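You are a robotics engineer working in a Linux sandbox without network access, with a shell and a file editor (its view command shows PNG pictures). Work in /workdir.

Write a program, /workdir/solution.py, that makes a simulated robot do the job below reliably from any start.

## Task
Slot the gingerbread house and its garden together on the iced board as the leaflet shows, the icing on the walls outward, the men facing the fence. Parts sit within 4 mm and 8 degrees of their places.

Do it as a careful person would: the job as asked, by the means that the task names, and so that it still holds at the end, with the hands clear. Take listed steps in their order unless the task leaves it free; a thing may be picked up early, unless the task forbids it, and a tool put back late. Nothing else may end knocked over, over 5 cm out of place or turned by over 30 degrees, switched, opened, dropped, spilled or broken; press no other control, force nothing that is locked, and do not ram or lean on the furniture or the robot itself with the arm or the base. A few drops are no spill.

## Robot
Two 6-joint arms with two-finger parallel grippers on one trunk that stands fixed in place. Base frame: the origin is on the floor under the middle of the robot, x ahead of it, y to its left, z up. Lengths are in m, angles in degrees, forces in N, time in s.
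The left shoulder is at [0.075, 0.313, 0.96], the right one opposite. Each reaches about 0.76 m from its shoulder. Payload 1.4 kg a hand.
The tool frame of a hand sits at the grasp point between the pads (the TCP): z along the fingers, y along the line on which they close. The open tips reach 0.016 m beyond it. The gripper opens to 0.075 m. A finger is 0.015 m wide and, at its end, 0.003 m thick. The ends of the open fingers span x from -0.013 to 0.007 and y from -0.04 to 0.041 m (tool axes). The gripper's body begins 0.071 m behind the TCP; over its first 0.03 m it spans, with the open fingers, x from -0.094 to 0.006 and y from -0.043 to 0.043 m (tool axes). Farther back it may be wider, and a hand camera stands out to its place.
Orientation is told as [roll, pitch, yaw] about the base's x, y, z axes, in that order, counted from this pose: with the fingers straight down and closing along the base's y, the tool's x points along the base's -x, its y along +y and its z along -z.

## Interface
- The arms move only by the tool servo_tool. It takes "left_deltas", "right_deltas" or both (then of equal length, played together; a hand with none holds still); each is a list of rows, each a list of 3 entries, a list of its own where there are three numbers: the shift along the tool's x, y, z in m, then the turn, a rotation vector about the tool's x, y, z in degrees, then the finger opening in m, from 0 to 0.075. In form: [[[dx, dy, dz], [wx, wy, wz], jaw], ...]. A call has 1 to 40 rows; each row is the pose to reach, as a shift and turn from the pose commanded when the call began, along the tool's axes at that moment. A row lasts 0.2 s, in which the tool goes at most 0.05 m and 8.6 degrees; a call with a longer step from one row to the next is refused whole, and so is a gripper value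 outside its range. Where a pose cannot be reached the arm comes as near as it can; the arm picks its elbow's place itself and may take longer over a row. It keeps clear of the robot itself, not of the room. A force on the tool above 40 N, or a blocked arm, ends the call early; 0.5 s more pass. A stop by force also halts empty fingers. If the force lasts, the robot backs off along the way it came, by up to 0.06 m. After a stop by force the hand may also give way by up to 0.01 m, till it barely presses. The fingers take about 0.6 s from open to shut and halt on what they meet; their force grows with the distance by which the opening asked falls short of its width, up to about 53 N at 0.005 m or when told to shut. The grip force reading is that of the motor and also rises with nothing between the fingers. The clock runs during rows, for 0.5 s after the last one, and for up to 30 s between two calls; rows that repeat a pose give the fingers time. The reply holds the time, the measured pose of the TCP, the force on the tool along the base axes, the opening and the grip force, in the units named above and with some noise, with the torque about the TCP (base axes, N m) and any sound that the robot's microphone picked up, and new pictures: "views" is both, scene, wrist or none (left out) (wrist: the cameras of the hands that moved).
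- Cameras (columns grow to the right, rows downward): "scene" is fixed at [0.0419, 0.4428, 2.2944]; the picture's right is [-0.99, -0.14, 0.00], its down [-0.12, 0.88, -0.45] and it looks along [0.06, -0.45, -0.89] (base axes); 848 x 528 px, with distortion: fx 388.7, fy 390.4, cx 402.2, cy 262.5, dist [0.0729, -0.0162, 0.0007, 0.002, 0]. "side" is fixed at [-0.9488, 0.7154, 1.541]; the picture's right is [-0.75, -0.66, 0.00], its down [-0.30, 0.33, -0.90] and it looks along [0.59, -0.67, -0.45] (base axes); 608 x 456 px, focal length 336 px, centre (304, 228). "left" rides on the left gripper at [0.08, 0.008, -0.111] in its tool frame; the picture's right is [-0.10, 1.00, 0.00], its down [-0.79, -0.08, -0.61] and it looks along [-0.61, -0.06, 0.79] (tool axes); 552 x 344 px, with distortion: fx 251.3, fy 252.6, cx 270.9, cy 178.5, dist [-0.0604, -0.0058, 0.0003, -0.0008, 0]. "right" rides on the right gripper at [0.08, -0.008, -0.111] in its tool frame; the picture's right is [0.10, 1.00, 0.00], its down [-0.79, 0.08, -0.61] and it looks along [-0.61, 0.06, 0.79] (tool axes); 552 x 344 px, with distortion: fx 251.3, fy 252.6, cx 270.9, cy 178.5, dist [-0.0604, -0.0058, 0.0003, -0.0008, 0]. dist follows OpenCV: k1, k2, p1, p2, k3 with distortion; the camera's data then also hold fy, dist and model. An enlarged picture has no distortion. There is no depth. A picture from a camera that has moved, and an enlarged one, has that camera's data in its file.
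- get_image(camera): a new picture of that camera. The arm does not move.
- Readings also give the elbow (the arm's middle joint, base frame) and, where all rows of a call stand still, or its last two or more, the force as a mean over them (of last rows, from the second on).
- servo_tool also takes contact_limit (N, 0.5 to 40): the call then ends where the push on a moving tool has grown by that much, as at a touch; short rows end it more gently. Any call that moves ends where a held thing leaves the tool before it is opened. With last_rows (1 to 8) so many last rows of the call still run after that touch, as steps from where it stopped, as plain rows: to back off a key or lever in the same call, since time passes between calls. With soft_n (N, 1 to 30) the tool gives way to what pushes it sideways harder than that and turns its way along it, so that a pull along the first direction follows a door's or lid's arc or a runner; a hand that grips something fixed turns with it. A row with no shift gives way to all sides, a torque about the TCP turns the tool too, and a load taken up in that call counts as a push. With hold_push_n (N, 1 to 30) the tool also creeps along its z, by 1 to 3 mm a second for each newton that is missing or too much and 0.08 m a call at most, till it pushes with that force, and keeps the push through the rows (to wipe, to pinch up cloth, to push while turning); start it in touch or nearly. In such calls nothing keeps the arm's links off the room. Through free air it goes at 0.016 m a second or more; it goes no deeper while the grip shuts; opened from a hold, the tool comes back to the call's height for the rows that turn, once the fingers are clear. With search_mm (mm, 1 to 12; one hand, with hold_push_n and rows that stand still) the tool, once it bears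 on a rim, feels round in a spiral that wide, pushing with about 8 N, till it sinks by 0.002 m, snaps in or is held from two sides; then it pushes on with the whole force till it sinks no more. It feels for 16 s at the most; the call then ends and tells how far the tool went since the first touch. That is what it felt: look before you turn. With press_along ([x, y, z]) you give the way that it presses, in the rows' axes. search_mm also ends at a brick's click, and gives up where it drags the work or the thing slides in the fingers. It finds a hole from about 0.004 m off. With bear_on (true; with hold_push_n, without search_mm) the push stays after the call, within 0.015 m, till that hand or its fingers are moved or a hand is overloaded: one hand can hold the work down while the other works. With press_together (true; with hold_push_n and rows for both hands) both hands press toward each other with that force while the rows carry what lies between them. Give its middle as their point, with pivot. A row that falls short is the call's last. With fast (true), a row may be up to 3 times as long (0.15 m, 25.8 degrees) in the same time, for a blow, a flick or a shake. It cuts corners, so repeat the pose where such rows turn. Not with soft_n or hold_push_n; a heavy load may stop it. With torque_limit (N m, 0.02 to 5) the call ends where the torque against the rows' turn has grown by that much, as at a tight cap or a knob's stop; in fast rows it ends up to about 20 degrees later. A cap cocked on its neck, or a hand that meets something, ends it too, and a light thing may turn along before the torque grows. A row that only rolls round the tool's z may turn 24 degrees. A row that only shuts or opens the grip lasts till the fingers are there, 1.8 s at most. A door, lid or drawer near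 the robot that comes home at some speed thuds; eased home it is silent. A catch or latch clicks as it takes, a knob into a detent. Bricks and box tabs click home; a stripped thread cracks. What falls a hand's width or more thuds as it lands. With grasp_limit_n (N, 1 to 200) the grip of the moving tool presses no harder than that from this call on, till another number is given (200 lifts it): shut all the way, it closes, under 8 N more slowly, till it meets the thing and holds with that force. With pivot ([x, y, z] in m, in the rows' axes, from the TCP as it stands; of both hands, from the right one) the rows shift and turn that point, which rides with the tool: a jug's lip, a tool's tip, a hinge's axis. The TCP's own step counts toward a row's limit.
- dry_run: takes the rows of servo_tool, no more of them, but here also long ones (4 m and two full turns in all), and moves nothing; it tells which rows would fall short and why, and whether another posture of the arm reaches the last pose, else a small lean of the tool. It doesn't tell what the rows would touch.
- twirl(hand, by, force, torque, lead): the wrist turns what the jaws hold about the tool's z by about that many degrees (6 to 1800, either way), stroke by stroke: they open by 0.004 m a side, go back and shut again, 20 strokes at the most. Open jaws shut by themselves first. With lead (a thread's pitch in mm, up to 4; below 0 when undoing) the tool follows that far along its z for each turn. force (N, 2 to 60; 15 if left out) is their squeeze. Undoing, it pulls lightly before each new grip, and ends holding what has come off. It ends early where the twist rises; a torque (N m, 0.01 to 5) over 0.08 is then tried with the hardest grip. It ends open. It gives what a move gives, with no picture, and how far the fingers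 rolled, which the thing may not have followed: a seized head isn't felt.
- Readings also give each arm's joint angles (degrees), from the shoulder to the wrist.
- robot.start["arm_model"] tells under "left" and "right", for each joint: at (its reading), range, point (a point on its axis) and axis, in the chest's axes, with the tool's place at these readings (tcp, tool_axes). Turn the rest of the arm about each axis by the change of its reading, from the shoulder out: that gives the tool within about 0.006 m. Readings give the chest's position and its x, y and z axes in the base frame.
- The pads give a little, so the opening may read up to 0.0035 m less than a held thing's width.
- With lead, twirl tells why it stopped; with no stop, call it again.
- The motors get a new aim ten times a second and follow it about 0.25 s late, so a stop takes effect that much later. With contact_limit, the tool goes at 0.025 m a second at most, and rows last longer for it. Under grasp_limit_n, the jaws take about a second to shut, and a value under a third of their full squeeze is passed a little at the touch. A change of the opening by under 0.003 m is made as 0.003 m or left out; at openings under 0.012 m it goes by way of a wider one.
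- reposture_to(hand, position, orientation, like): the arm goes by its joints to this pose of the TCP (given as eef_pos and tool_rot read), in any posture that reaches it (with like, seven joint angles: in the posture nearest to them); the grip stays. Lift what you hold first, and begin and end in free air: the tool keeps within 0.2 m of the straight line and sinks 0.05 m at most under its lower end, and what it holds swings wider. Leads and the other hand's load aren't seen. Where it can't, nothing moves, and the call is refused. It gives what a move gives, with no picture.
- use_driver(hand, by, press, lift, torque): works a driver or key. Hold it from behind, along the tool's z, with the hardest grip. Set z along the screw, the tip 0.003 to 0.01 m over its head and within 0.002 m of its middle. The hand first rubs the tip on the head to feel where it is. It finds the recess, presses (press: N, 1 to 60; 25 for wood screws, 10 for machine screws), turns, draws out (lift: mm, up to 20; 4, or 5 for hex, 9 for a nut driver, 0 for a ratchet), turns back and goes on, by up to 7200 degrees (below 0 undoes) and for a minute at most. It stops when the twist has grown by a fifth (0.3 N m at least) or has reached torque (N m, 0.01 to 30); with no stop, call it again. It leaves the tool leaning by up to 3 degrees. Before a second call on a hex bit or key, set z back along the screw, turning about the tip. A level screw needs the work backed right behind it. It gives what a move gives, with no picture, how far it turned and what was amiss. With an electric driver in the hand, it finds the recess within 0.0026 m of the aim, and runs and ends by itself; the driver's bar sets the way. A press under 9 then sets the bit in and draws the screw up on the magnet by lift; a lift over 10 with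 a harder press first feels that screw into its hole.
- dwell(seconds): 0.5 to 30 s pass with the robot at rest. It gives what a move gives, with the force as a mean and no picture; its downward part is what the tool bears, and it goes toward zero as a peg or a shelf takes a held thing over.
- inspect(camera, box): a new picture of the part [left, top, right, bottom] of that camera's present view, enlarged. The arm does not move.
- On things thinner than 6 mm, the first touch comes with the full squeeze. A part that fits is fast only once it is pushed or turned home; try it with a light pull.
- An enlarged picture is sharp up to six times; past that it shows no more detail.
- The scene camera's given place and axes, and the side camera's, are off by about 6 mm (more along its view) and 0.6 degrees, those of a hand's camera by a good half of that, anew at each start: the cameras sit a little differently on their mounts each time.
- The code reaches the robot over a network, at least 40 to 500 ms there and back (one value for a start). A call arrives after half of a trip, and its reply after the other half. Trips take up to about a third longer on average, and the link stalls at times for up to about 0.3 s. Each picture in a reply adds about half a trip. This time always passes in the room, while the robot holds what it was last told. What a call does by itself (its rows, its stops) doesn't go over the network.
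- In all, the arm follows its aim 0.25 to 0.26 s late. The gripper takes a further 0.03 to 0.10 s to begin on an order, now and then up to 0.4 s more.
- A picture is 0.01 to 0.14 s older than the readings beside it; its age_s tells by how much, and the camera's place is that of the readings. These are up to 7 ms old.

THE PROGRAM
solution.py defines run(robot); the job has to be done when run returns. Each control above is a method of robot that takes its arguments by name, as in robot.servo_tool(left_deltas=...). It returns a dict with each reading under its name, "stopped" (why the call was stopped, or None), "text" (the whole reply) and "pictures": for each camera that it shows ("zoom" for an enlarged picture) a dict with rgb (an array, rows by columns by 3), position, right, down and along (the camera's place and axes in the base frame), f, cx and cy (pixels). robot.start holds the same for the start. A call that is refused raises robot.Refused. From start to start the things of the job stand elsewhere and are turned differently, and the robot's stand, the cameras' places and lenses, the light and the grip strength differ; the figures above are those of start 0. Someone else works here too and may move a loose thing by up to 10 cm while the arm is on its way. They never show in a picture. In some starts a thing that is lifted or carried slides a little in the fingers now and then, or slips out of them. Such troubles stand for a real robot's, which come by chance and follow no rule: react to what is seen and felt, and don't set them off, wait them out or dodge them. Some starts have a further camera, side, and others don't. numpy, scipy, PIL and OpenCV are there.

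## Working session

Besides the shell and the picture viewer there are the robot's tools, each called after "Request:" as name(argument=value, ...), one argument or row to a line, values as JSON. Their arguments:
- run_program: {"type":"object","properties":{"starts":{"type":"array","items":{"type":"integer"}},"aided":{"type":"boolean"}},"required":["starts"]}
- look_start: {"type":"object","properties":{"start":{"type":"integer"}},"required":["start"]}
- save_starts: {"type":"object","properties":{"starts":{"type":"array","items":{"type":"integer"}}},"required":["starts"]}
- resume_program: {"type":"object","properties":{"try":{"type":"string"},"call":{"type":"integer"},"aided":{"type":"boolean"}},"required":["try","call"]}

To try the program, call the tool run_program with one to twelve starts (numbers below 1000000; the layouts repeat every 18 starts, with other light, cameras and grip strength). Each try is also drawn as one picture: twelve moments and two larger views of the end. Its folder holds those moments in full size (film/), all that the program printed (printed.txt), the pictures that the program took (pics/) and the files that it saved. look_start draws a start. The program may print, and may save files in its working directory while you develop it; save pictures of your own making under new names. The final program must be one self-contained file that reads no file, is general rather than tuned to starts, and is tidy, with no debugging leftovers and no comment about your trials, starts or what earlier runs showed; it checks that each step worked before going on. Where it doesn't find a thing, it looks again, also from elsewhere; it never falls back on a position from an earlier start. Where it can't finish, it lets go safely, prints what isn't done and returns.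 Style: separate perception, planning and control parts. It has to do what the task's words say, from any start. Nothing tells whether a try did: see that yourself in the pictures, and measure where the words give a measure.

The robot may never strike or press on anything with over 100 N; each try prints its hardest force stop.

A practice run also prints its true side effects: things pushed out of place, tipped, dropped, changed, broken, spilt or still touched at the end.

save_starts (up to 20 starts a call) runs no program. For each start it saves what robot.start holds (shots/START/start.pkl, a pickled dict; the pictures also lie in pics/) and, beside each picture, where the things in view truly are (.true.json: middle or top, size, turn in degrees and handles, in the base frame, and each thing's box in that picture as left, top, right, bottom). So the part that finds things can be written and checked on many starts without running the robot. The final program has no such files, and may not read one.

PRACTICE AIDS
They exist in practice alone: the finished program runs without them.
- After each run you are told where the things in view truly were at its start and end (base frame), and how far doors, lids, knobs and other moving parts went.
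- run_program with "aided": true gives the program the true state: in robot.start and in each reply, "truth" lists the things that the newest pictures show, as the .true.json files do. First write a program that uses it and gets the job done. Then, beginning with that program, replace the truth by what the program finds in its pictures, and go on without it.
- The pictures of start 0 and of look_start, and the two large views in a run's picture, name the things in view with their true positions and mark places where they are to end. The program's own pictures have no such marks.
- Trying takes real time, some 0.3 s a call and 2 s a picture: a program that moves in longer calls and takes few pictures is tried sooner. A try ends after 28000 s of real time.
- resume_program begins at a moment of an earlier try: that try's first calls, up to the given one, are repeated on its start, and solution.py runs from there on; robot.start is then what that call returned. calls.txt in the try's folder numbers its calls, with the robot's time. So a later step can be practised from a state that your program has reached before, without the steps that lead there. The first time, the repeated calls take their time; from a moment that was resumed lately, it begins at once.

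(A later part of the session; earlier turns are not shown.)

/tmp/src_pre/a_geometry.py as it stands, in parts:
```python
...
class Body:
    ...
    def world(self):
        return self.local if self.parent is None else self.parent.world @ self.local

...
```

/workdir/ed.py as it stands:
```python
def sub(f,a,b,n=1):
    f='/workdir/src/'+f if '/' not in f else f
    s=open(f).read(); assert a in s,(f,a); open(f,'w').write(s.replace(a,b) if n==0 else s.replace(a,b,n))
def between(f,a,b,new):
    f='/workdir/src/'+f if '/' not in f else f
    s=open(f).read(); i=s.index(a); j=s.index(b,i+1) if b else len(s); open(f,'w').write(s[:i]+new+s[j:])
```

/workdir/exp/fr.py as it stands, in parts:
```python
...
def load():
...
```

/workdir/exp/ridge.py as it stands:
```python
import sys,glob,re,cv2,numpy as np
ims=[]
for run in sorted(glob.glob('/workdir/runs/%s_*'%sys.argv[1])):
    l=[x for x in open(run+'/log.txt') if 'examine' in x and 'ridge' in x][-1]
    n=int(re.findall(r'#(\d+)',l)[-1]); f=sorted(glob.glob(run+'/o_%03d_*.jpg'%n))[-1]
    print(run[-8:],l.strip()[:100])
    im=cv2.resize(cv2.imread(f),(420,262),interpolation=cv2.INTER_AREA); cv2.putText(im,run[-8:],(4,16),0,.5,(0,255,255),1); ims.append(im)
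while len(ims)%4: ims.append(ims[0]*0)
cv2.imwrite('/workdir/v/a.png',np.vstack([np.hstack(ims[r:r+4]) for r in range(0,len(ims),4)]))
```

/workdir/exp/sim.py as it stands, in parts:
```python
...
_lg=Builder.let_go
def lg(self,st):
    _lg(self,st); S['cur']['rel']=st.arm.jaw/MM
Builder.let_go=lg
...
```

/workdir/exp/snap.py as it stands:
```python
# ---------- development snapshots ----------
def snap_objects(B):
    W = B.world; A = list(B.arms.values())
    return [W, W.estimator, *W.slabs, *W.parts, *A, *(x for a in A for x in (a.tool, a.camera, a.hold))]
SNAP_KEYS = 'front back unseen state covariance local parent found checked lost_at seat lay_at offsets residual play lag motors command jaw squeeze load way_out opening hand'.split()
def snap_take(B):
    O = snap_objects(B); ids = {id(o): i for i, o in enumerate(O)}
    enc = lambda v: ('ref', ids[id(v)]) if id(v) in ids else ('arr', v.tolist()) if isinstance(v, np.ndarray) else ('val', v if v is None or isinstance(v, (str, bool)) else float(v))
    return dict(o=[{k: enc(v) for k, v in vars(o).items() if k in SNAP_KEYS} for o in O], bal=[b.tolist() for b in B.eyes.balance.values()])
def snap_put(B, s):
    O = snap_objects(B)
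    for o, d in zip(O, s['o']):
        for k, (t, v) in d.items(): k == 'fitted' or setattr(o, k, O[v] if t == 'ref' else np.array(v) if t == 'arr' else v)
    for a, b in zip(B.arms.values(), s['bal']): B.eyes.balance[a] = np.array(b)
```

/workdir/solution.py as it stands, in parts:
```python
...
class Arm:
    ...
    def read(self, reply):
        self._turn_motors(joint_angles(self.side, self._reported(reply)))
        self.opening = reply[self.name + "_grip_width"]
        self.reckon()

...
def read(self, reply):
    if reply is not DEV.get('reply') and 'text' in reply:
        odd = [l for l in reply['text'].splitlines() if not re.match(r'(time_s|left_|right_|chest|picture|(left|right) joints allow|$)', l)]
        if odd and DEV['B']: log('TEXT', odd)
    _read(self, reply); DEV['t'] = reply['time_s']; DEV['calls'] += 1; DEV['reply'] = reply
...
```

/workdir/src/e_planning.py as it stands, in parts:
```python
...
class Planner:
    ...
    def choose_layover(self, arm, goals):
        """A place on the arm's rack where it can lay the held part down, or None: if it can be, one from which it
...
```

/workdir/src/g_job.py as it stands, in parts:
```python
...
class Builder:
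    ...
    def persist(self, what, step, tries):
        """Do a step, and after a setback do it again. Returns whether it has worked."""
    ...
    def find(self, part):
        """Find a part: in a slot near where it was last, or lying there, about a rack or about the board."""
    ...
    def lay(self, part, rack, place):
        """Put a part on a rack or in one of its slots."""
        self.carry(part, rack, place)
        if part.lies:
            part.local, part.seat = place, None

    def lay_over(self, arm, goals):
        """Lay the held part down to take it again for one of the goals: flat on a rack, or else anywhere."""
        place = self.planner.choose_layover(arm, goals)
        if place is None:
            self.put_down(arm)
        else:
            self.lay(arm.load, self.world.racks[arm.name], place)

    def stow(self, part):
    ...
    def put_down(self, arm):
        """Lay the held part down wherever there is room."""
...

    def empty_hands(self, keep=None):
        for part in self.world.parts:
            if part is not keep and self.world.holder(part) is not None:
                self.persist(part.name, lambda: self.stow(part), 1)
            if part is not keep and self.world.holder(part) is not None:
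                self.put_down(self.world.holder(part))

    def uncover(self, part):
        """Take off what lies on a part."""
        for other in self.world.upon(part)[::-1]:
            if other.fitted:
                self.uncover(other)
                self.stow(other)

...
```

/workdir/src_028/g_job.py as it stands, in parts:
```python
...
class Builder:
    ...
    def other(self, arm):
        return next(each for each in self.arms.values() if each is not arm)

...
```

```bash
cd /workdir && sed -n 95,200p src/d_world.py
```

```text
        along = np.concatenate([apply(slab.world, slab.shape.sparse)[:, 0] for slab in self.slabs])
        self.front = min(apply(rack.world, rack.shape.sparse)[:, 0].min() for rack in self.racks.values())
        self.back, self.unseen = along.max() + 0.07, 0

    def scene(self):
        return [body for body in self.slabs + self.parts if body.found] + [arm.tool for arm in self.arms.values()]

    def group(self, slab):
        """The slab and the parts that sit in it."""
        return [slab, *(part for part in self.parts if part.parent is slab and part.seat is not None)]

    def support(self, point):
        """The slab under a point, or None."""
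        return next((slab for slab in self.slabs if slab.found and slab.outside(point) < 0), None)

    def nearest_slab(self, point):
        return min((slab for slab in self.slabs if slab.found),
                   key=lambda slab: slab.shape.distance(apply(inverse(slab.world), [point]))[0])

    def floor(self, point):
        slab = self.support(point)
        return self.table + (slab.height if slab else 0)

    def sunk(self, points):
        """The share of the points that are well inside a slab."""
        return sum(np.mean((slab.outside(points) < -0.002) & (points[:, 2] < slab.world[2, 3] - 0.004))
                   for slab in self.slabs if slab.found)

    def over_floor(self, eye, point, height):
        """The place on the line from an eye through a point that is so high above what lies under it."""
        for slab in (*self.slabs, None):
            level = self.table + (slab.height if slab else 0) + height
            place = eye + (point - eye) * (level - eye[2]) / (point[2] - eye[2])
            if slab is None or self.support(place) is slab:
                return place

    def front_of(self, hand):
        """The middle of the front of a hand's rack, where the loose parts belong."""
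        return apply(self.racks[hand].world, np.array([45 * SIDES[hand], -170, 0]) * MM)

    def at_home(self, part):
        return any(near(T, part.world, 8, 10) for T in self.racks[part.hand].world @ part.home @ part.kind.turns)

    def lose(self, part):
        """All that is known of a part now is where it was last."""
        if self.holder(part) is not None:
            self.holder(part).load = None
        part.hang_on(None)
        part.found, part.checked, part.seat, part.lost_at = False, False, None, part.middle

    def goals(self, part):
        """All poses in which a part is rightly in its place on the board."""
        return self.board.world @ part.goal @ part.kind.turns

    def upon(self, part):
        """The parts on the board that have to come off before this one can."""
        return [other for other in self.parts if other.fitted and part in other.covers]

    def disturb(self, part):
        """A part is worked on at its place on the board: it and all that is joined to it have to be checked anew."""
        joined = {part}
        for each in self.parts * 2:
            if (each.fitted or each is part) and joined & {each, *each.covers}:
                joined |= {each, *each.covers}
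        for each in joined:
            each.checked = False
        self.disturbed = True

    def pending(self):
        """The parts that are not known to sit well, in their order. Under a roof that does, the house does too."""
        return [part for part in self.parts if not part.checked
                and (part.lies or not part.fitted or not any(other.lies for other in self.upon(part)))]

    def neighbour(self, part):
        """The nearest part that is within a hand's width of this one and that nothing lies on, or None."""
        points = apply(part.world, part.shape.sparse)
        gaps = {other: other.shape.distance(apply(inverse(other.world), points)).min()
                for other in self.others(part) if not self.upon(other)}
        return min((other for other in gaps if gaps[other] < 0.05), key=gaps.get, default=None)

    def others(self, part):
        """The parts, other than this one, whose places are known."""
        return [other for other in self.parts if other.found and other is not part]


# Shares of an outline that lie on edges in a picture, and the least share of a biscuit's front that is iced.
PERFECT, SURE, CLEAR, LIKELY, DOUBTFUL = 0.96, 0.8, 0.73, 0.58, 0.4
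ICING_SHARE = 0.04


class Eyes:
    """Takes pictures with the hands' cameras and brings the world up to date with them."""

    def __init__(self, robot, world):
        self.robot, self.world = robot, world
        self.balance = {arm: np.ones(3) for arm in world.arms.values()}
        self.latest = {}

    def picture(self, arm):
        reply = self.robot.get_image(camera=arm.name)
        self.latest[arm] = self._develop(arm, reply["pictures"][arm.name])
        return self.latest[arm]

    def enlarged(self, arm, points):
        """An enlarged picture of the part of the view that holds the points."""
        whole = self.latest[arm]
```

```bash
cd /workdir && (V=1 OMP_NUM_THREADS=1 timeout 550 python -u exp/sim.py 2,16,13 2>&1 | grep -E "layout|ridge|FAIL|Trace|Error" | cut -c1-220)
```

```text
layout 2
  ridge stick    score 12 lean 25 open 36 room 9 marg 10 miss 0 h ['PUT ridge stick [ 328.3 -296.5]'] 9s
  ridge stick    score 6 lean 15 open 36 room 17 marg 17 miss 0 slants 1 smarg 21 sroom 5 face 91 vis 85 rel 21 2s
layout 16
  ridge stick    score 7 lean 10 open 36 room 21 marg 17 miss 0 face 69 vis 72 slants 1 smarg 18 sroom -3 rel 36 3s
  ridge stick    score -4 lean 20 open 36 room 17 marg 11 miss 0 slants 1 smarg 18 sroom 5 face 98 vis 92 rel 21 1s
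layout 13
  ridge stick    score 10 lean 0 open 28 room 21 marg 8 miss 0 face 84 vis 79 slants 1 smarg 41 sroom -3 rel 36 2s
  ridge stick    score 5 lean 10 open 36 room 19 marg 14 miss 0 slants 1 smarg 18 sroom 5 face 86 vis 84 rel 21 1s
```

```bash
cd /workdir && PYTHONPATH=. python - <<'E'
from ed import *
between('src/g_job.py','''    def empty_hands(self, keep=None):''','''    def uncover(self, part):''','''    def empty_hands(self, keep=None):
        """Put away what the hands hold, but for one part. It takes a free hand to see a part back into its rack."""
        for arm in self.arms.values():
            if arm.load not in (None, keep) and self.world.other(arm).load is None:
                self.persist(arm.load.name, functools.partial(self.stow, arm.load), 1)
        for arm in self.arms.values():
            if arm.load not in (None, keep):
                self.put_down(arm)

''')
sub('src/g_job.py','''        place = self.planner.choose_layover(arm, goals)
        if place is None:
            self.put_down(arm)
        else:
            self.lay(arm.load, self.world.racks[arm.name], place)
''','''        part, place = arm.load, self.planner.choose_layover(arm, goals)
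        if place is None:
            self.put_down(arm)
            self.find(part)
        else:
            self.lay(part, self.world.racks[arm.name], place)
''')
E
sed -i 's/^def lg(self,st):/def lg(self,st,*a):/; s/_lg(self,st);/_lg(self,st,*a);/' exp/sim.py
(OMP_NUM_THREADS=1 timeout 560 python -u exp/sim.py 2,16,5 2>&1 | cut -c1-200) & (OMP_NUM_THREADS=1 timeout 560 python -u exp/simstick.py 0 22 2>&1 | cut -c1-230 > /tmp/ss.txt); wait; cat /tmp/ss.txt
```

```text
layout 2
  ridge stick    score 12 lean 25 open 36 room 9 marg 10 miss 0 h ['PUT ridge stick [ 328.3 -296.5]'] 9s
  board          h ['l(-40,40)t0 6/6'] room 39 marg 17 miss 0 9s
layout 16
  right rack     h ['r(-5,-115)t0 4/4'] room 11 marg 17 miss 0 0s
  ridge stick    score 7 lean 10 open 36 room 21 marg 17 miss 0 face 69 vis 72 slants 1 smarg 18 sroom -3 rel 36 3s
  board          h ['l(-40,40)t0 9/9'] room 34 marg 17 miss 0 3s
  ridge stick    score -4 lean 20 open 36 room 17 marg 11 miss 0 slants 1 smarg 18 sroom 5 face 98 vis 92 rel 21 1s
  right rack     h ['r(-5,-88)t0 2/2'] room 40 marg 17 miss 0 0s
layout 5
  ridge stick    score 8 lean 10 open 36 room 21 marg 5 miss 0 face 87 vis 84 slants 1 smarg 22 sroom -3 rel 36 5s
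  board          h ['l(-40,40)t-22 9/9'] room 34 marg 17 miss 0 5s
0 L0 [ 410.1 -260.5] right rack OK 8s 
1 L1 [ 266.1 -297.4] right rack OK 3s 
2 L2 [ 278.7 -141.8] None OK 23s 1x layover [ -30. -160.]
3 L3 [ 203.4 -327.3] None OK 24s 1x layover [ -30. -160.]
4 L4 [ 333.2 -134.9] None OK 8s 
5 L5 [ 205.1 -279.9] None OK 23s 1x layover [ -30. -160.]
6 L6 [ 274.3 -172.1] None OK 9s 
7 L7 [ 229.8 -172.3] None OK 6s 
8 L8 [348.5 -71. ] None OK 11s 
9 L9 [ 204.9 -134.1] None FAILED 12s 9x clearing None; 9x ridge stick: no grip reaches it
10 L10 [ 195.  -103.5] None OK 14s 1x layover None
11 L11 [ 278.5 -125.3] None OK 6s 
12 L12 [ 241.6 -302.3] right rack OK 3s 
13 L13 [ 314.1 -236.9] None OK 8s 
14 L14 [ 355.1 -286.2] right rack OK 5s 
15 L15 [ 312.2 -118.5] None OK 10s 
16 L16 [197.5 -71.8] None FAILED 2s 6x clearing None; 6x ridge stick: no grip reaches it
17 L17 [ 265.  -115.9] None OK 6s 
18 L0 [ 496.6 -184.1] right rack OK 5s 
19 L1 [ 197.5 -384.1] None OK 29s 1x layover [ -30. -160.]
20 L2 [ 282.5 -245.9] right rack OK 6s 
21 L3 [ 430.3 -213.1] right rack OK 10s 
```

```bash
cd /workdir && cp -r src src_038 && ./exp.sh && python -c "import ast;ast.parse(open('solution.py').read())" && awk 'length>120' src/*.py | wc -l && cat exp.sh
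```

```text
0
#!/bin/bash
# usage: exp.sh [file.py]  -> solution.py = src/[a-y] + tracing + file (may redefine main(B))
cat src/[a-y]_*.py exp/snap.py exp/trace.py $1 > solution.py
```

Request:
run_program(
  starts=[506,515,520,504,505,507,509,510,511,512,517,521],
)

```text
start 506: the program ran to its end; ended at 1312 s after 775 calls; force stops 0; side effects: none; picture: runs/038_start506/film.png
truly, at the start (base frame, m): iced cake board middle [0.404, 0.038, 0.752], turned -85.0 degrees; door gable middle [0.464, 0.375, 0.807], turned -90.0 degrees; window gable middle [0.444, -0.312, 0.807], turned -80.0 degrees; gingerbread wall middle [0.404, 0.375, 0.781], turned -90.0 degrees; gingerbread wall middle [0.385, -0.323, 0.781], turned -80.0 degrees; gingerbread door middle [0.349, 0.305, 0.774], turned -90.0 degrees; short tree biscuit middle [0.464, 0.26, 0.779], turned -90.0 degrees; tall tree biscuit middle [0.424, -0.199, 0.788], turned -80.0 degrees; gingerbread man middle [0.404, 0.26, 0.784], turned -90.0 degrees; gingerbread man middle [0.365, -0.209, 0.784], turned -80.0 degrees; gingerbread fence middle [0.349, 0.39, 0.768], turned -90.0 degrees; gingerbread fence middle [0.334, -0.347, 0.768], turned -80.0 degrees; short peppermint stick middle [0.349, 0.24, 0.775], turned -90.0 degrees; short peppermint stick middle [0.307, -0.199, 0.775], turned -80.0 degrees; gingerbread roof middle [0.268, 0.428, 0.769], turned 101.0 degrees; gingerbread roof middle [0.223, -0.345, 0.769], turned 11.0 degrees
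truly, at the end (base frame, m): iced cake board middle [0.365, 0.0, 0.752], turned -72.0 degrees; door gable middle [0.369, 0.001, 0.814], turned -72.0 degrees; window gable middle [0.438, 0.023, 0.814], turned 108.0 degrees; gingerbread wall middle [0.391, 0.051, 0.8], turned -161.0 degrees; gingerbread wall middle [0.416, -0.026, 0.8], turned 20.0 degrees; gingerbread door middle [0.355, -0.023, 0.781], turned -162.0 degrees; short tree biscuit middle [0.366, 0.113, 0.786], turned -72.0 degrees; tall tree biscuit middle [0.365, 0.112, 0.807], turned 18.0 degrees; gingerbread man middle [0.301, 0.053, 0.791], turned -72.0 degrees; gingerbread man middle [0.417, -0.096, 0.791], turned -71.0 degrees; gingerbread fence middle [0.252, 0.055, 0.775], turned -72.0 degrees; gingerbread fence middle [0.307, -0.112, 0.775], turned -72.0 degrees; short peppermint stick middle [0.271, -0.001, 0.784], turned -131.0 degrees; short peppermint stick middle [0.288, -0.055, 0.782], turned -57.0 degrees; gingerbread roof middle [0.389, 0.052, 0.857], turned 108.0 degrees; gingerbread roof middle [0.416, -0.029, 0.857], turned -72.0 degrees
ridge stick: the fingers have met something
ridge stick: the fingers have met something
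ridge stick: the fingers have met something
undone []
t 1312 calls 560 real 1836 cpu 162 fitted: 1111111111111111

start 515: the program ran to its end; ended at 1434 s after 864 calls; force stops 0; side effects: none; picture: runs/038_start515/film.png
truly, at the start (base frame, m): iced cake board middle [0.463, -0.032, 0.752], turned -179.0 degrees; door gable middle [0.564, 0.325, 0.807], turned -90.0 degrees; window gable middle [0.563, -0.355, 0.807], turned -91.0 degrees; gingerbread wall middle [0.504, 0.325, 0.781], turned -90.0 degrees; gingerbread wall middle [0.503, -0.354, 0.781], turned -91.0 degrees; gingerbread door middle [0.449, 0.255, 0.774], turned -90.0 degrees; short tree biscuit middle [0.564, 0.21, 0.779], turned -90.0 degrees; tall tree biscuit middle [0.564, -0.24, 0.788], turned -91.0 degrees; gingerbread man middle [0.504, 0.21, 0.784], turned -90.0 degrees; gingerbread man middle [0.504, -0.239, 0.784], turned -91.0 degrees; gingerbread fence middle [0.449, 0.34, 0.768], turned -90.0 degrees; gingerbread fence middle [0.447, -0.368, 0.768], turned -91.0 degrees; short peppermint stick middle [0.449, 0.19, 0.775], turned -90.0 degrees; short peppermint stick middle [0.449, -0.219, 0.775], turned -91.0 degrees; gingerbread roof middle [0.374, 0.325, 0.769], turned -90.0 degrees; gingerbread roof middle [0.326, -0.336, 0.769], turned 9.0 degrees
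truly, at the end (base frame, m): iced cake board middle [0.37, -0.015, 0.752], turned -71.0 degrees; door gable middle [0.374, -0.014, 0.814], turned -71.0 degrees; window gable middle [0.442, 0.01, 0.814], turned 109.0 degrees; gingerbread wall middle [0.396, 0.036, 0.8], turned -161.0 degrees; gingerbread wall middle [0.422, -0.04, 0.8], turned 19.0 degrees; gingerbread door middle [0.36, -0.038, 0.781], turned -161.0 degrees; short tree biscuit middle [0.369, 0.098, 0.786], turned -72.0 degrees; tall tree biscuit middle [0.37, 0.099, 0.807], turned 18.0 degrees; gingerbread man middle [0.306, 0.036, 0.791], turned -71.0 degrees; gingerbread man middle [0.423, -0.111, 0.791], turned -71.0 degrees; gingerbread fence middle [0.257, 0.038, 0.775], turned -71.0 degrees; gingerbread fence middle [0.314, -0.127, 0.775], turned -71.0 degrees; short peppermint stick middle [0.276, -0.018, 0.783], turned -131.0 degrees; short peppermint stick middle [0.294, -0.071, 0.783], turned -56.0 degrees; gingerbread roof middle [0.394, 0.039, 0.857], turned 109.0 degrees; gingerbread roof middle [0.423, -0.042, 0.857], turned -71.0 degrees
left rack: the fingers have met something
undone []
t 1434 calls 661 real 1958 cpu 117 fitted: 1111111111111111

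start 520: the program ran to its end; ended at 1466 s after 849 calls; force stops 0; side effects: none; picture: runs/038_start520/film.png
truly, at the start (base frame, m): iced cake board middle [0.443, 0.089, 0.752], turned -87.0 degrees; door gable middle [0.514, 0.425, 0.807], turned -90.0 degrees; window gable middle [0.513, -0.262, 0.807], turned -89.0 degrees; gingerbread wall middle [0.454, 0.425, 0.781], turned -90.0 degrees; gingerbread wall middle [0.453, -0.263, 0.781], turned -89.0 degrees; gingerbread door middle [0.399, 0.355, 0.774], turned -90.0 degrees; short tree biscuit middle [0.514, 0.31, 0.779], turned -90.0 degrees; tall tree biscuit middle [0.511, -0.147, 0.788], turned -89.0 degrees; gingerbread man middle [0.454, 0.31, 0.784], turned -90.0 degrees; gingerbread man middle [0.451, -0.148, 0.784], turned -89.0 degrees; gingerbread fence middle [0.399, 0.44, 0.768], turned -90.0 degrees; gingerbread fence middle [0.398, -0.279, 0.768], turned -89.0 degrees; short peppermint stick middle [0.399, 0.29, 0.775], turned -90.0 degrees; short peppermint stick middle [0.396, -0.129, 0.775], turned -89.0 degrees; gingerbread roof middle [0.324, 0.425, 0.769], turned -90.0 degrees; gingerbread roof middle [0.273, -0.244, 0.769], turned 101.0 degrees
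truly, at the end (base frame, m): iced cake board middle [0.371, 0.038, 0.752], turned -71.0 degrees; door gable middle [0.376, 0.039, 0.814], turned -71.0 degrees; window gable middle [0.444, 0.062, 0.814], turned 109.0 degrees; gingerbread wall middle [0.398, 0.089, 0.8], turned -162.0 degrees; gingerbread wall middle [0.423, 0.012, 0.8], turned 18.0 degrees; gingerbread door middle [0.361, 0.015, 0.781], turned -161.0 degrees; short tree biscuit middle [0.371, 0.151, 0.786], turned -71.0 degrees; tall tree biscuit middle [0.371, 0.151, 0.807], turned -161.0 degrees; gingerbread man middle [0.307, 0.09, 0.791], turned -71.0 degrees; gingerbread man middle [0.425, -0.059, 0.791], turned -71.0 degrees; gingerbread fence middle [0.258, 0.092, 0.775], turned 109.0 degrees; gingerbread fence middle [0.314, -0.074, 0.775], turned -71.0 degrees; short peppermint stick middle [0.277, 0.036, 0.782], turned -146.0 degrees; short peppermint stick middle [0.295, -0.017, 0.782], turned -56.0 degrees; gingerbread roof middle [0.397, 0.092, 0.857], turned 109.0 degrees; gingerbread roof middle [0.424, 0.01, 0.857], turned -71.0 degrees
left roof: it is not where it was
ridge stick: it does not go in
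undone []
t 1466 calls 631 real 1988 cpu 138 fitted: 1111111111111111

start 504: the program ran to its end; ended at 1692 s after 921 calls; force stops 0; side effects: none; picture: runs/038_start504/film.png
truly, at the start (base frame, m): iced cake board middle [0.447, 0.038, 0.752], turned -87.0 degrees; door gable middle [0.564, 0.375, 0.807], turned -90.0 degrees; window gable middle [0.561, -0.329, 0.807], turned -94.0 degrees; gingerbread wall middle [0.504, 0.375, 0.781], turned -90.0 degrees; gingerbread wall middle [0.501, -0.325, 0.781], turned -94.0 degrees; gingerbread door middle [0.449, 0.305, 0.774], turned -90.0 degrees; short tree biscuit middle [0.564, 0.26, 0.779], turned -90.0 degrees; tall tree biscuit middle [0.569, -0.214, 0.788], turned -94.0 degrees; gingerbread man middle [0.504, 0.26, 0.784], turned -90.0 degrees; gingerbread man middle [0.509, -0.21, 0.784], turned -94.0 degrees; gingerbread fence middle [0.449, 0.39, 0.768], turned -90.0 degrees; gingerbread fence middle [0.445, -0.336, 0.768], turned -94.0 degrees; short peppermint stick middle [0.449, 0.24, 0.775], turned -90.0 degrees; short peppermint stick middle [0.455, -0.186, 0.775], turned -94.0 degrees; gingerbread roof middle [0.374, 0.375, 0.769], turned -90.0 degrees; gingerbread roof middle [0.322, -0.351, 0.769], turned 27.0 degrees
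truly, at the end (base frame, m): iced cake board middle [0.365, -0.007, 0.752], turned -76.0 degrees; door gable middle [0.369, -0.006, 0.814], turned -76.0 degrees; window gable middle [0.439, 0.012, 0.814], turned 104.0 degrees; gingerbread wall middle [0.395, 0.041, 0.8], turned -166.0 degrees; gingerbread wall middle [0.415, -0.036, 0.8], turned 14.0 degrees; gingerbread door middle [0.353, -0.029, 0.781], turned 15.0 degrees; short tree biscuit middle [0.374, 0.107, 0.786], turned -76.0 degrees; tall tree biscuit middle [0.373, 0.107, 0.807], turned -166.0 degrees; gingerbread man middle [0.306, 0.05, 0.791], turned -76.0 degrees; gingerbread man middle [0.41, -0.107, 0.791], turned -76.0 degrees; gingerbread fence middle [0.256, 0.056, 0.775], turned -76.0 degrees; gingerbread fence middle [0.3, -0.114, 0.775], turned -76.0 degrees; short peppermint stick middle [0.271, -0.001, 0.785], turned -136.0 degrees; short peppermint stick middle [0.285, -0.056, 0.782], turned -62.0 degrees; gingerbread roof middle [0.395, 0.045, 0.857], turned 104.0 degrees; gingerbread roof middle [0.415, -0.038, 0.857], turned -76.0 degrees
board: the fingers have met something
board: the fingers have met something
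board: the fingers have met something
window gable: the right arm stopped (stopped in row 5 (right hand): the held thing left the tool; the commanded pose is now the measured one)
undone []
t 1692 calls 709 real 2301 cpu 129 fitted: 1111111111111111

start 505: the program ran to its end; ended at 1221 s after 691 calls; force stops 0; side effects: none; picture: runs/038_start505/film.png
truly, at the start (base frame, m): iced cake board middle [0.384, -0.027, 0.752], turned -88.0 degrees; door gable middle [0.514, 0.325, 0.807], turned -90.0 degrees; window gable middle [0.512, -0.389, 0.807], turned -89.0 degrees; gingerbread wall middle [0.454, 0.325, 0.781], turned -90.0 degrees; gingerbread wall middle [0.452, -0.389, 0.781], turned -89.0 degrees; gingerbread door middle [0.399, 0.255, 0.774], turned -90.0 degrees; short tree biscuit middle [0.514, 0.21, 0.779], turned -90.0 degrees; tall tree biscuit middle [0.511, -0.274, 0.788], turned -89.0 degrees; gingerbread man middle [0.454, 0.21, 0.784], turned -90.0 degrees; gingerbread man middle [0.451, -0.274, 0.784], turned -89.0 degrees; gingerbread fence middle [0.399, 0.34, 0.768], turned -90.0 degrees; gingerbread fence middle [0.398, -0.405, 0.768], turned -89.0 degrees; short peppermint stick middle [0.399, 0.19, 0.775], turned -90.0 degrees; short peppermint stick middle [0.396, -0.255, 0.775], turned -89.0 degrees; gingerbread roof middle [0.324, 0.325, 0.769], turned -90.0 degrees; gingerbread roof middle [0.323, -0.391, 0.769], turned -89.0 degrees
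truly, at the end (base frame, m): iced cake board middle [0.371, -0.041, 0.752], turned -71.0 degrees; door gable middle [0.375, -0.039, 0.814], turned -71.0 degrees; window gable middle [0.443, -0.016, 0.814], turned 109.0 degrees; gingerbread wall middle [0.397, 0.011, 0.8], turned -161.0 degrees; gingerbread wall middle [0.423, -0.066, 0.8], turned 19.0 degrees; gingerbread door middle [0.361, -0.063, 0.781], turned -161.0 degrees; short tree biscuit middle [0.37, 0.072, 0.786], turned -71.0 degrees; tall tree biscuit middle [0.371, 0.072, 0.807], turned 19.0 degrees; gingerbread man middle [0.307, 0.011, 0.791], turned -71.0 degrees; gingerbread man middle [0.426, -0.137, 0.791], turned -71.0 degrees; gingerbread fence middle [0.257, 0.013, 0.775], turned -71.0 degrees; gingerbread fence middle [0.315, -0.153, 0.775], turned -71.0 degrees; short peppermint stick middle [0.277, -0.043, 0.782], turned -131.0 degrees; short peppermint stick middle [0.295, -0.096, 0.782], turned -56.0 degrees; gingerbread roof middle [0.397, 0.014, 0.857], turned 109.0 degrees; gingerbread roof middle [0.422, -0.068, 0.857], turned -71.0 degrees
undone []
t 1221 calls 522 real 1707 cpu 102 fitted: 1111111111111111

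start 507: the program ran to its end; ended at 1635 s after 798 calls; force stops 0; side effects: none; picture: runs/038_start507/film.png
truly, at the start (base frame, m): iced cake board middle [0.433, -0.01, 0.752], turned -92.0 degrees; door gable middle [0.514, 0.325, 0.807], turned -90.0 degrees; window gable middle [0.51, -0.366, 0.807], turned -88.0 degrees; gingerbread wall middle [0.454, 0.325, 0.781], turned -90.0 degrees; gingerbread wall middle [0.45, -0.368, 0.781], turned -88.0 degrees; gingerbread door middle [0.399, 0.255, 0.774], turned -90.0 degrees; short tree biscuit middle [0.514, 0.21, 0.779], turned -90.0 degrees; tall tree biscuit middle [0.507, -0.251, 0.788], turned -88.0 degrees; gingerbread man middle [0.454, 0.21, 0.784], turned -90.0 degrees; gingerbread man middle [0.447, -0.253, 0.784], turned -88.0 degrees; gingerbread fence middle [0.399, 0.34, 0.768], turned -90.0 degrees; gingerbread fence middle [0.395, -0.384, 0.768], turned -88.0 degrees; short peppermint stick middle [0.399, 0.19, 0.775], turned -90.0 degrees; short peppermint stick middle [0.391, -0.235, 0.775], turned -88.0 degrees; gingerbread roof middle [0.321, 0.281, 0.769], turned -168.0 degrees; gingerbread roof middle [0.32, -0.371, 0.769], turned -88.0 degrees
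truly, at the end (base frame, m): iced cake board middle [0.361, -0.031, 0.752], turned -74.0 degrees; door gable middle [0.366, -0.03, 0.814], turned -73.0 degrees; window gable middle [0.434, -0.009, 0.814], turned 107.0 degrees; gingerbread wall middle [0.39, 0.019, 0.8], turned -163.0 degrees; gingerbread wall middle [0.413, -0.058, 0.8], turned 16.0 degrees; gingerbread door middle [0.35, -0.052, 0.781], turned -164.0 degrees; short tree biscuit middle [0.365, 0.082, 0.786], turned -74.0 degrees; tall tree biscuit middle [0.364, 0.08, 0.807], turned 16.0 degrees; gingerbread man middle [0.299, 0.023, 0.791], turned -73.0 degrees; gingerbread man middle [0.411, -0.129, 0.791], turned -73.0 degrees; gingerbread fence middle [0.251, 0.027, 0.775], turned -73.0 degrees; gingerbread fence middle [0.3, -0.141, 0.775], turned -74.0 degrees; short peppermint stick middle [0.267, -0.03, 0.783], turned -133.0 degrees; short peppermint stick middle [0.283, -0.084, 0.782], turned -59.0 degrees; gingerbread roof middle [0.387, 0.021, 0.857], turned 107.0 degrees; gingerbread roof middle [0.412, -0.061, 0.857], turned -73.0 degrees
undone []
t 1635 calls 598 real 2064 cpu 113 fitted: 1111111111111111

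start 509: the program ran to its end; ended at 1352 s after 778 calls; force stops 0; side effects: none; picture: runs/038_start509/film.png
truly, at the start (base frame, m): iced cake board middle [0.444, -0.012, 0.752], turned -85.0 degrees; door gable middle [0.514, 0.325, 0.807], turned -90.0 degrees; window gable middle [0.514, -0.368, 0.807], turned -91.0 degrees; gingerbread wall middle [0.454, 0.325, 0.781], turned -90.0 degrees; gingerbread wall middle [0.454, -0.367, 0.781], turned -91.0 degrees; gingerbread door middle [0.399, 0.255, 0.774], turned -90.0 degrees; short tree biscuit middle [0.514, 0.21, 0.779], turned -90.0 degrees; tall tree biscuit middle [0.516, -0.253, 0.788], turned -91.0 degrees; gingerbread man middle [0.454, 0.21, 0.784], turned -90.0 degrees; gingerbread man middle [0.456, -0.252, 0.784], turned -91.0 degrees; gingerbread fence middle [0.399, 0.34, 0.768], turned -90.0 degrees; gingerbread fence middle [0.399, -0.381, 0.768], turned -91.0 degrees; short peppermint stick middle [0.399, 0.19, 0.775], turned -90.0 degrees; short peppermint stick middle [0.401, -0.231, 0.775], turned -91.0 degrees; gingerbread roof middle [0.324, 0.325, 0.769], turned -90.0 degrees; gingerbread roof middle [0.277, -0.43, 0.769], turned 150.0 degrees
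truly, at the end (base frame, m): iced cake board middle [0.361, -0.021, 0.752], turned -72.0 degrees; door gable middle [0.365, -0.019, 0.814], turned -72.0 degrees; window gable middle [0.433, 0.003, 0.814], turned 108.0 degrees; gingerbread wall middle [0.387, 0.031, 0.8], turned -162.0 degrees; gingerbread wall middle [0.413, -0.046, 0.8], turned 18.0 degrees; gingerbread door middle [0.351, -0.044, 0.781], turned -161.0 degrees; short tree biscuit middle [0.36, 0.093, 0.786], turned -72.0 degrees; tall tree biscuit middle [0.361, 0.093, 0.807], turned 18.0 degrees; gingerbread man middle [0.297, 0.031, 0.791], turned -71.0 degrees; gingerbread man middle [0.415, -0.117, 0.791], turned -72.0 degrees; gingerbread fence middle [0.248, 0.034, 0.775], turned -72.0 degrees; gingerbread fence middle [0.304, -0.132, 0.775], turned -72.0 degrees; short peppermint stick middle [0.267, -0.023, 0.782], turned -130.0 degrees; short peppermint stick middle [0.285, -0.076, 0.782], turned -57.0 degrees; gingerbread roof middle [0.387, 0.033, 0.857], turned 108.0 degrees; gingerbread roof middle [0.414, -0.049, 0.857], turned -72.0 degrees
undone []
t 1352 calls 586 real 1854 cpu 120 fitted: 1111111111111111

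start 510: the program ran to its end; ended at 1743 s after 1027 calls; force stops 0; side effects: none; picture: runs/038_start510/film.png
truly, at the start (base frame, m): iced cake board middle [0.484, -0.084, 0.752], turned 12.0 degrees; door gable middle [0.614, 0.275, 0.807], turned -90.0 degrees; window gable middle [0.595, -0.415, 0.807], turned -91.0 degrees; gingerbread wall middle [0.554, 0.275, 0.781], turned -90.0 degrees; gingerbread wall middle [0.535, -0.414, 0.781], turned -91.0 degrees; gingerbread door middle [0.499, 0.205, 0.774], turned -90.0 degrees; short tree biscuit middle [0.614, 0.16, 0.779], turned -90.0 degrees; tall tree biscuit middle [0.597, -0.3, 0.788], turned -91.0 degrees; gingerbread man middle [0.554, 0.16, 0.784], turned -90.0 degrees; gingerbread man middle [0.537, -0.299, 0.784], turned -91.0 degrees; gingerbread fence middle [0.499, 0.29, 0.768], turned -90.0 degrees; gingerbread fence middle [0.48, -0.428, 0.768], turned -91.0 degrees; short peppermint stick middle [0.499, 0.14, 0.775], turned -90.0 degrees; short peppermint stick middle [0.482, -0.278, 0.775], turned -91.0 degrees; gingerbread roof middle [0.416, 0.36, 0.767], turned 5.0 degrees; gingerbread roof middle [0.363, -0.47, 0.769], turned 148.0 degrees
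truly, at the end (base frame, m): iced cake board middle [0.38, -0.054, 0.752], turned -69.0 degrees; door gable middle [0.383, -0.052, 0.814], turned -69.0 degrees; window gable middle [0.45, -0.026, 0.815], turned 111.0 degrees; gingerbread wall middle [0.403, -0.002, 0.8], turned -159.0 degrees; gingerbread wall middle [0.432, -0.077, 0.8], turned 21.0 degrees; gingerbread door middle [0.371, -0.078, 0.781], turned -159.0 degrees; short tree biscuit middle [0.374, 0.059, 0.786], turned -69.0 degrees; tall tree biscuit middle [0.375, 0.059, 0.807], turned 20.0 degrees; gingerbread man middle [0.312, -0.005, 0.791], turned -67.0 degrees; gingerbread man middle [0.438, -0.146, 0.791], turned -69.0 degrees; gingerbread fence middle [0.265, -0.004, 0.775], turned -69.0 degrees; gingerbread fence middle [0.328, -0.168, 0.775], turned -69.0 degrees; short peppermint stick middle [0.286, -0.06, 0.783], turned -129.0 degrees; short peppermint stick middle [0.306, -0.113, 0.783], turned -54.0 degrees; gingerbread roof middle [0.401, 0.001, 0.857], turned 111.0 degrees; gingerbread roof middle [0.433, -0.078, 0.857], turned -69.0 degrees
board: the board has been moved
board: the board has been moved
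left roof: it does not go all the way in
undone []
t 1743 calls 801 real 2419 cpu 130 fitted: 1111111111111111

start 511: the program ran to its end; ended at 1271 s after 740 calls; force stops 0; side effects: none; picture: runs/038_start511/film.png
truly, at the start (base frame, m): iced cake board middle [0.456, -0.011, 0.752], turned -89.0 degrees; door gable middle [0.514, 0.325, 0.807], turned -90.0 degrees; window gable middle [0.486, -0.367, 0.807], turned -85.0 degrees; gingerbread wall middle [0.454, 0.325, 0.781], turned -90.0 degrees; gingerbread wall middle [0.426, -0.372, 0.781], turned -85.0 degrees; gingerbread door middle [0.399, 0.255, 0.774], turned -90.0 degrees; short tree biscuit middle [0.514, 0.21, 0.779], turned -90.0 degrees; tall tree biscuit middle [0.477, -0.253, 0.788], turned -85.0 degrees; gingerbread man middle [0.454, 0.21, 0.784], turned -90.0 degrees; gingerbread man middle [0.417, -0.258, 0.784], turned -85.0 degrees; gingerbread fence middle [0.399, 0.34, 0.768], turned -90.0 degrees; gingerbread fence middle [0.373, -0.392, 0.768], turned -85.0 degrees; short peppermint stick middle [0.399, 0.19, 0.775], turned -90.0 degrees; short peppermint stick middle [0.36, -0.242, 0.775], turned -85.0 degrees; gingerbread roof middle [0.324, 0.325, 0.769], turned -90.0 degrees; gingerbread roof middle [0.254, -0.424, 0.769], turned 150.0 degrees
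truly, at the end (base frame, m): iced cake board middle [0.37, -0.03, 0.752], turned -72.0 degrees; door gable middle [0.374, -0.029, 0.814], turned -72.0 degrees; window gable middle [0.442, -0.007, 0.814], turned 108.0 degrees; gingerbread wall middle [0.396, 0.021, 0.8], turned -162.0 degrees; gingerbread wall middle [0.42, -0.056, 0.8], turned 18.0 degrees; gingerbread door middle [0.36, -0.053, 0.781], turned 18.0 degrees; short tree biscuit middle [0.371, 0.083, 0.786], turned -72.0 degrees; tall tree biscuit middle [0.37, 0.083, 0.807], turned 17.0 degrees; gingerbread man middle [0.305, 0.022, 0.791], turned -73.0 degrees; gingerbread man middle [0.422, -0.128, 0.791], turned -72.0 degrees; gingerbread fence middle [0.258, 0.026, 0.775], turned -72.0 degrees; gingerbread fence middle [0.312, -0.142, 0.775], turned -72.0 degrees; short peppermint stick middle [0.276, -0.031, 0.782], turned -132.0 degrees; short peppermint stick middle [0.293, -0.085, 0.785], turned -57.0 degrees; gingerbread roof middle [0.396, 0.024, 0.857], turned 108.0 degrees; gingerbread roof middle [0.421, -0.059, 0.857], turned -72.0 degrees
door gable: it does not go all the way in
undone []
t 1270 calls 554 real 1808 cpu 118 fitted: 1111111111111111

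start 512: the program ran to its end; ended at 1402 s after 829 calls; force stops 0; side effects: none; picture: runs/038_start512/film.png
truly, at the start (base frame, m): iced cake board middle [0.541, 0.041, 0.752], turned -86.0 degrees; door gable middle [0.614, 0.375, 0.807], turned -90.0 degrees; window gable middle [0.58, -0.326, 0.807], turned -94.0 degrees; gingerbread wall middle [0.554, 0.375, 0.781], turned -90.0 degrees; gingerbread wall middle [0.52, -0.322, 0.781], turned -94.0 degrees; gingerbread door middle [0.499, 0.305, 0.774], turned -90.0 degrees; short tree biscuit middle [0.614, 0.26, 0.779], turned -90.0 degrees; tall tree biscuit middle [0.588, -0.211, 0.788], turned -94.0 degrees; gingerbread man middle [0.554, 0.26, 0.784], turned -90.0 degrees; gingerbread man middle [0.528, -0.208, 0.784], turned -94.0 degrees; gingerbread fence middle [0.499, 0.39, 0.768], turned -90.0 degrees; gingerbread fence middle [0.464, -0.334, 0.768], turned -94.0 degrees; short peppermint stick middle [0.499, 0.24, 0.775], turned -90.0 degrees; short peppermint stick middle [0.474, -0.184, 0.775], turned -94.0 degrees; gingerbread roof middle [0.418, 0.415, 0.769], turned 162.0 degrees; gingerbread roof middle [0.397, -0.304, 0.769], turned 171.0 degrees
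truly, at the end (base frame, m): iced cake board middle [0.361, 0.022, 0.752], turned -73.0 degrees; door gable middle [0.366, 0.023, 0.814], turned -73.0 degrees; window gable middle [0.434, 0.044, 0.814], turned 107.0 degrees; gingerbread wall middle [0.39, 0.072, 0.8], turned -163.0 degrees; gingerbread wall middle [0.411, -0.006, 0.8], turned 17.0 degrees; gingerbread door middle [0.351, 0.0, 0.781], turned 17.0 degrees; short tree biscuit middle [0.364, 0.135, 0.786], turned -73.0 degrees; tall tree biscuit middle [0.364, 0.135, 0.807], turned -164.0 degrees; gingerbread man middle [0.298, 0.076, 0.791], turned -72.0 degrees; gingerbread man middle [0.411, -0.075, 0.791], turned -73.0 degrees; gingerbread fence middle [0.249, 0.08, 0.775], turned -72.0 degrees; gingerbread fence middle [0.3, -0.089, 0.775], turned -74.0 degrees; short peppermint stick middle [0.267, 0.023, 0.782], turned -133.0 degrees; short peppermint stick middle [0.283, -0.031, 0.782], turned -59.0 degrees; gingerbread roof middle [0.387, 0.075, 0.857], turned 107.0 degrees; gingerbread roof middle [0.413, -0.007, 0.857], turned -73.0 degrees
undone []
t 1402 calls 629 real 1981 cpu 121 fitted: 1111111111111111

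start 517: the program ran to its end; ended at 1566 s after 894 calls; force stops 0; side effects: none; picture: runs/038_start517/film.png
truly, at the start (base frame, m): iced cake board middle [0.493, -0.126, 0.752], turned -16.0 degrees; door gable middle [0.614, 0.225, 0.807], turned -90.0 degrees; window gable middle [0.619, -0.468, 0.807], turned -90.0 degrees; gingerbread wall middle [0.554, 0.225, 0.781], turned -90.0 degrees; gingerbread wall middle [0.559, -0.468, 0.781], turned -90.0 degrees; gingerbread door middle [0.499, 0.155, 0.774], turned -90.0 degrees; short tree biscuit middle [0.614, 0.11, 0.779], turned -90.0 degrees; tall tree biscuit middle [0.619, -0.353, 0.788], turned -90.0 degrees; gingerbread man middle [0.554, 0.11, 0.784], turned -90.0 degrees; gingerbread man middle [0.559, -0.353, 0.784], turned -90.0 degrees; gingerbread fence middle [0.499, 0.24, 0.768], turned -90.0 degrees; gingerbread fence middle [0.504, -0.483, 0.768], turned -90.0 degrees; short peppermint stick middle [0.499, 0.09, 0.775], turned -90.0 degrees; short peppermint stick middle [0.504, -0.333, 0.775], turned -90.0 degrees; gingerbread roof middle [0.424, 0.225, 0.769], turned -90.0 degrees; gingerbread roof middle [0.411, -0.519, 0.769], turned 76.0 degrees
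truly, at the end (base frame, m): iced cake board middle [0.362, -0.077, 0.752], turned -66.0 degrees; door gable middle [0.366, -0.076, 0.814], turned -66.0 degrees; window gable middle [0.432, -0.047, 0.814], turned 114.0 degrees; gingerbread wall middle [0.383, -0.024, 0.8], turned -156.0 degrees; gingerbread wall middle [0.416, -0.097, 0.8], turned 24.0 degrees; gingerbread door middle [0.354, -0.101, 0.781], turned -155.0 degrees; short tree biscuit middle [0.351, 0.035, 0.786], turned -66.0 degrees; tall tree biscuit middle [0.352, 0.035, 0.807], turned 24.0 degrees; gingerbread man middle [0.293, -0.03, 0.791], turned -66.0 degrees; gingerbread man middle [0.423, -0.168, 0.791], turned -66.0 degrees; gingerbread fence middle [0.244, -0.032, 0.775], turned -66.0 degrees; gingerbread fence middle [0.315, -0.194, 0.775], turned -66.0 degrees; short peppermint stick middle [0.268, -0.088, 0.782], turned -125.0 degrees; short peppermint stick middle [0.29, -0.138, 0.782], turned -54.0 degrees; gingerbread roof middle [0.381, -0.022, 0.857], turned 114.0 degrees; gingerbread roof middle [0.416, -0.101, 0.857], turned -66.0 degrees
ridge stick: it is not where it was
undone []
t 1566 calls 675 real 2115 cpu 142 fitted: 1111111111111111

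start 521: the program ran to its end; ended at 1430 s after 861 calls; force stops 0; side effects: none; picture: runs/038_start521/film.png
truly, at the start (base frame, m): iced cake board middle [0.503, -0.016, 0.752], turned -90.0 degrees; door gable middle [0.564, 0.325, 0.807], turned -90.0 degrees; window gable middle [0.574, -0.35, 0.807], turned -87.0 degrees; gingerbread wall middle [0.504, 0.325, 0.781], turned -90.0 degrees; gingerbread wall middle [0.514, -0.354, 0.781], turned -87.0 degrees; gingerbread door middle [0.449, 0.255, 0.774], turned -90.0 degrees; short tree biscuit middle [0.564, 0.21, 0.779], turned -90.0 degrees; tall tree biscuit middle [0.567, -0.235, 0.788], turned -87.0 degrees; gingerbread man middle [0.504, 0.21, 0.784], turned -90.0 degrees; gingerbread man middle [0.507, -0.239, 0.784], turned -87.0 degrees; gingerbread fence middle [0.449, 0.34, 0.768], turned -90.0 degrees; gingerbread fence middle [0.46, -0.372, 0.768], turned -87.0 degrees; short peppermint stick middle [0.449, 0.19, 0.775], turned -90.0 degrees; short peppermint stick middle [0.451, -0.222, 0.775], turned -87.0 degrees; gingerbread roof middle [0.367, 0.317, 0.769], turned 104.0 degrees; gingerbread roof middle [0.375, -0.393, 0.769], turned 65.0 degrees
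truly, at the end (base frame, m): iced cake board middle [0.363, -0.018, 0.752], turned -74.0 degrees; door gable middle [0.367, -0.017, 0.814], turned -74.0 degrees; window gable middle [0.436, 0.003, 0.814], turned 106.0 degrees; gingerbread wall middle [0.391, 0.033, 0.8], turned -164.0 degrees; gingerbread wall middle [0.413, -0.046, 0.8], turned 17.0 degrees; gingerbread door middle [0.351, -0.04, 0.781], turned -163.0 degrees; short tree biscuit middle [0.366, 0.096, 0.786], turned -74.0 degrees; tall tree biscuit middle [0.367, 0.096, 0.807], turned 16.0 degrees; gingerbread man middle [0.301, 0.037, 0.791], turned -74.0 degrees; gingerbread man middle [0.413, -0.116, 0.791], turned -74.0 degrees; gingerbread fence middle [0.251, 0.041, 0.775], turned -74.0 degrees; gingerbread fence middle [0.301, -0.127, 0.775], turned -74.0 degrees; short peppermint stick middle [0.268, -0.016, 0.782], turned -134.0 degrees; short peppermint stick middle [0.284, -0.07, 0.783], turned -59.0 degrees; gingerbread roof middle [0.389, 0.035, 0.857], turned 106.0 degrees; gingerbread roof middle [0.414, -0.048, 0.857], turned -74.0 degrees
left rack: the fingers have met something
undone []
t 1430 calls 657 real 1966 cpu 124 fitted: 1111111111111111
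```

```bash
cd /workdir; cat exp/chk.py | head -30; python exp/chk.py <<'E'
506: 365 0 -72 369 1 438 23 391 51 416 -26 355 -23 366 113 365 112 301 53 417 -96 252 55 307 -112 271 -1 288 -55 389 52 416 -29
515: 370 -15 -71 374 -14 442 10 396 36 422 -40 360 -38 369 98 370 99 306 36 423 -111 257 38 314 -127 276 -18 294 -71 394 39 423 -42
520: 371 38 -71 376 39 444 62 398 89 423 12 361 15 371 151 371 151 307 90 425 -59 258 92 314 -74 277 36 295 -17 397 92 424 10
504: 365 -7 -76 369 -6 439 12 395 41 415 -36 353 -29 374 107 373 107 306 50 410 -107 256 56 300 -114 271 -1 285 -56 395 45 415 -38
505: 371 -41 -71 375 -39 443 -16 397 11 423 -66 361 -63 370 72 371 72 307 11 426 -137 257 13 315 -153 277 -43 295 -96 397 14 422 -68
507: 361 -31 -74 366 -30 434 -9 390 19 413 -58 350 -52 365 82 364 80 299 23 411 -129 251 27 300 -141 267 -30 283 -84 387 21 412 -61
509: 361 -21 -72 365 -19 433 3 387 31 413 -46 351 -44 360 93 361 93 297 31 415 -117 248 34 304 -132 267 -23 285 -76 387 33 414 -49
510: 380 -54 -69 383 -52 450 -26 403 -2 432 -77 371 -78 374 59 375 59 312 -5 438 -146 265 -4 328 -168 286 -60 306 -113 401 1 433 -78
511: 370 -30 -72 374 -29 442 -7 396 21 420 -56 360 -53 371 83 370 83 305 22 422 -128 258 26 312 -142 276 -31 293 -85 396 24 421 -59
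512: 361 22 -73 366 23 434 44 390 72 411 -6 351 0 364 135 364 135 298 76 411 -75 249 80 300 -89 267 23 283 -31 387 75 413 -7
517: 362 -77 -66 366 -76 432 -47 383 -24 416 -97 354 -101 351 35 352 35 293 -30 423 -168 244 -32 315 -194 268 -88 290 -138 381 -22 416 -101
521: 363 -18 -74 367 -17 436 3 391 33 413 -46 351 -40 366 96 367 96 301 37 413 -116 251 41 301 -127 268 -16 284 -70 389 35 414 -48
E
python exp/ridge.py 038
```

```text
"stdin lines: name: bx by yaw | x y pairs (mm) in truth order; prints errors in the board frame after refining the board's pose"
import sys,numpy as np
N='dg wg lw rw door st tt lm rm lf rf lp rp lr rr'.split()
G=np.array([(0,4),(0,76),(-40,40),(40,40),(19,-17),(-108,35),(-108,35),(-70,-45),(108,20),(-88,-90),(88,-90),(-28,-90),(28,-90),(-42.6,40),(42.6,40)],float)
for l in sys.stdin:
    if ':' not in l: continue
    n,v=l.split(':'); v=np.array(v.replace('|',' ').split(),float); b=v[:2]; P=v[3:].reshape(-1,2)
    def err(a): c,s=np.cos(a),np.sin(a); return (P-b)@np.array([[c,-s],[s,c]])-G
    a=min(np.radians(v[2]+np.linspace(-.5,.5,21)),key=lambda a:np.minimum((err(a)**2).sum(1),4).sum()); E=err(a); d=np.hypot(*E.T)
    print(n,'max %.1f'%d.max(),' '.join('%s(%.1f,%.1f)'%(k,*e) for k,e,x in zip(N,E,d) if x>1.9))
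506 max 1.5 
515 max 1.7 
520 max 1.8 
504 max 1.8 
505 max 2.6 lr(-1.1,2.3)
507 max 2.5 lw(0.3,2.0) rw(0.7,2.2) door(-2.0,0.5) tt(2.4,-0.6)
509 max 1.8 
510 max 1.5 
511 max 1.5 
512 max 2.2 lw(0.5,2.2)
517 max 1.6 
521 max 1.6 
start504 1584   examine left ridge stick 0.85 [0.9 0.2 0.1 0.0 0.2 0.1] sits #116
start505 1180   examine left ridge stick 0.95 [-1.5 0.9 -0.3 0.0 -0.8 0.7] sits #94
start506 1264   examine left ridge stick 0.95 [-1.3 -0.3 0.3 0.0 -0.0 0.2] sits #112
start507 1561   examine left ridge stick 0.92 [-1.1 0.5 -0.6 0.0 0.9 0.0] sits #110
start509 1306   examine left ridge stick 0.97 [1.0 0.4 1.0 -0.0 0.2 -0.2] sits #104
start510 1636   examine left ridge stick 0.93 [-1.4 0.3 -0.4 0.0 -0.1 -0.2] sits #127
start511 1226   examine left ridge stick 0.94 [0.8 0.8 0.2 0.0 -0.1 0.2] sits #106
start512 1304   examine left ridge stick 0.94 [-0.2 0.3 0.8 0.0 -0.2 0.4] sits #108
start515 1334   examine right ridge stick 0.94 [-2.0 -0.3 0.6 0.0 0.2 0.2] sits #117
start517 1457   examine left ridge stick 0.97 [-0.1 -0.0 2.0 0.0 -1.4 0.4] sits #116
start520 1442   examine left ridge stick 0.93 [-0.6 0.5 0.3 0.0 0.6 -0.2] sits #125
start521 1322   examine left ridge stick 0.94 [0.4 0.4 -0.3 0.0 -0.0 0.1] sits #108
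```

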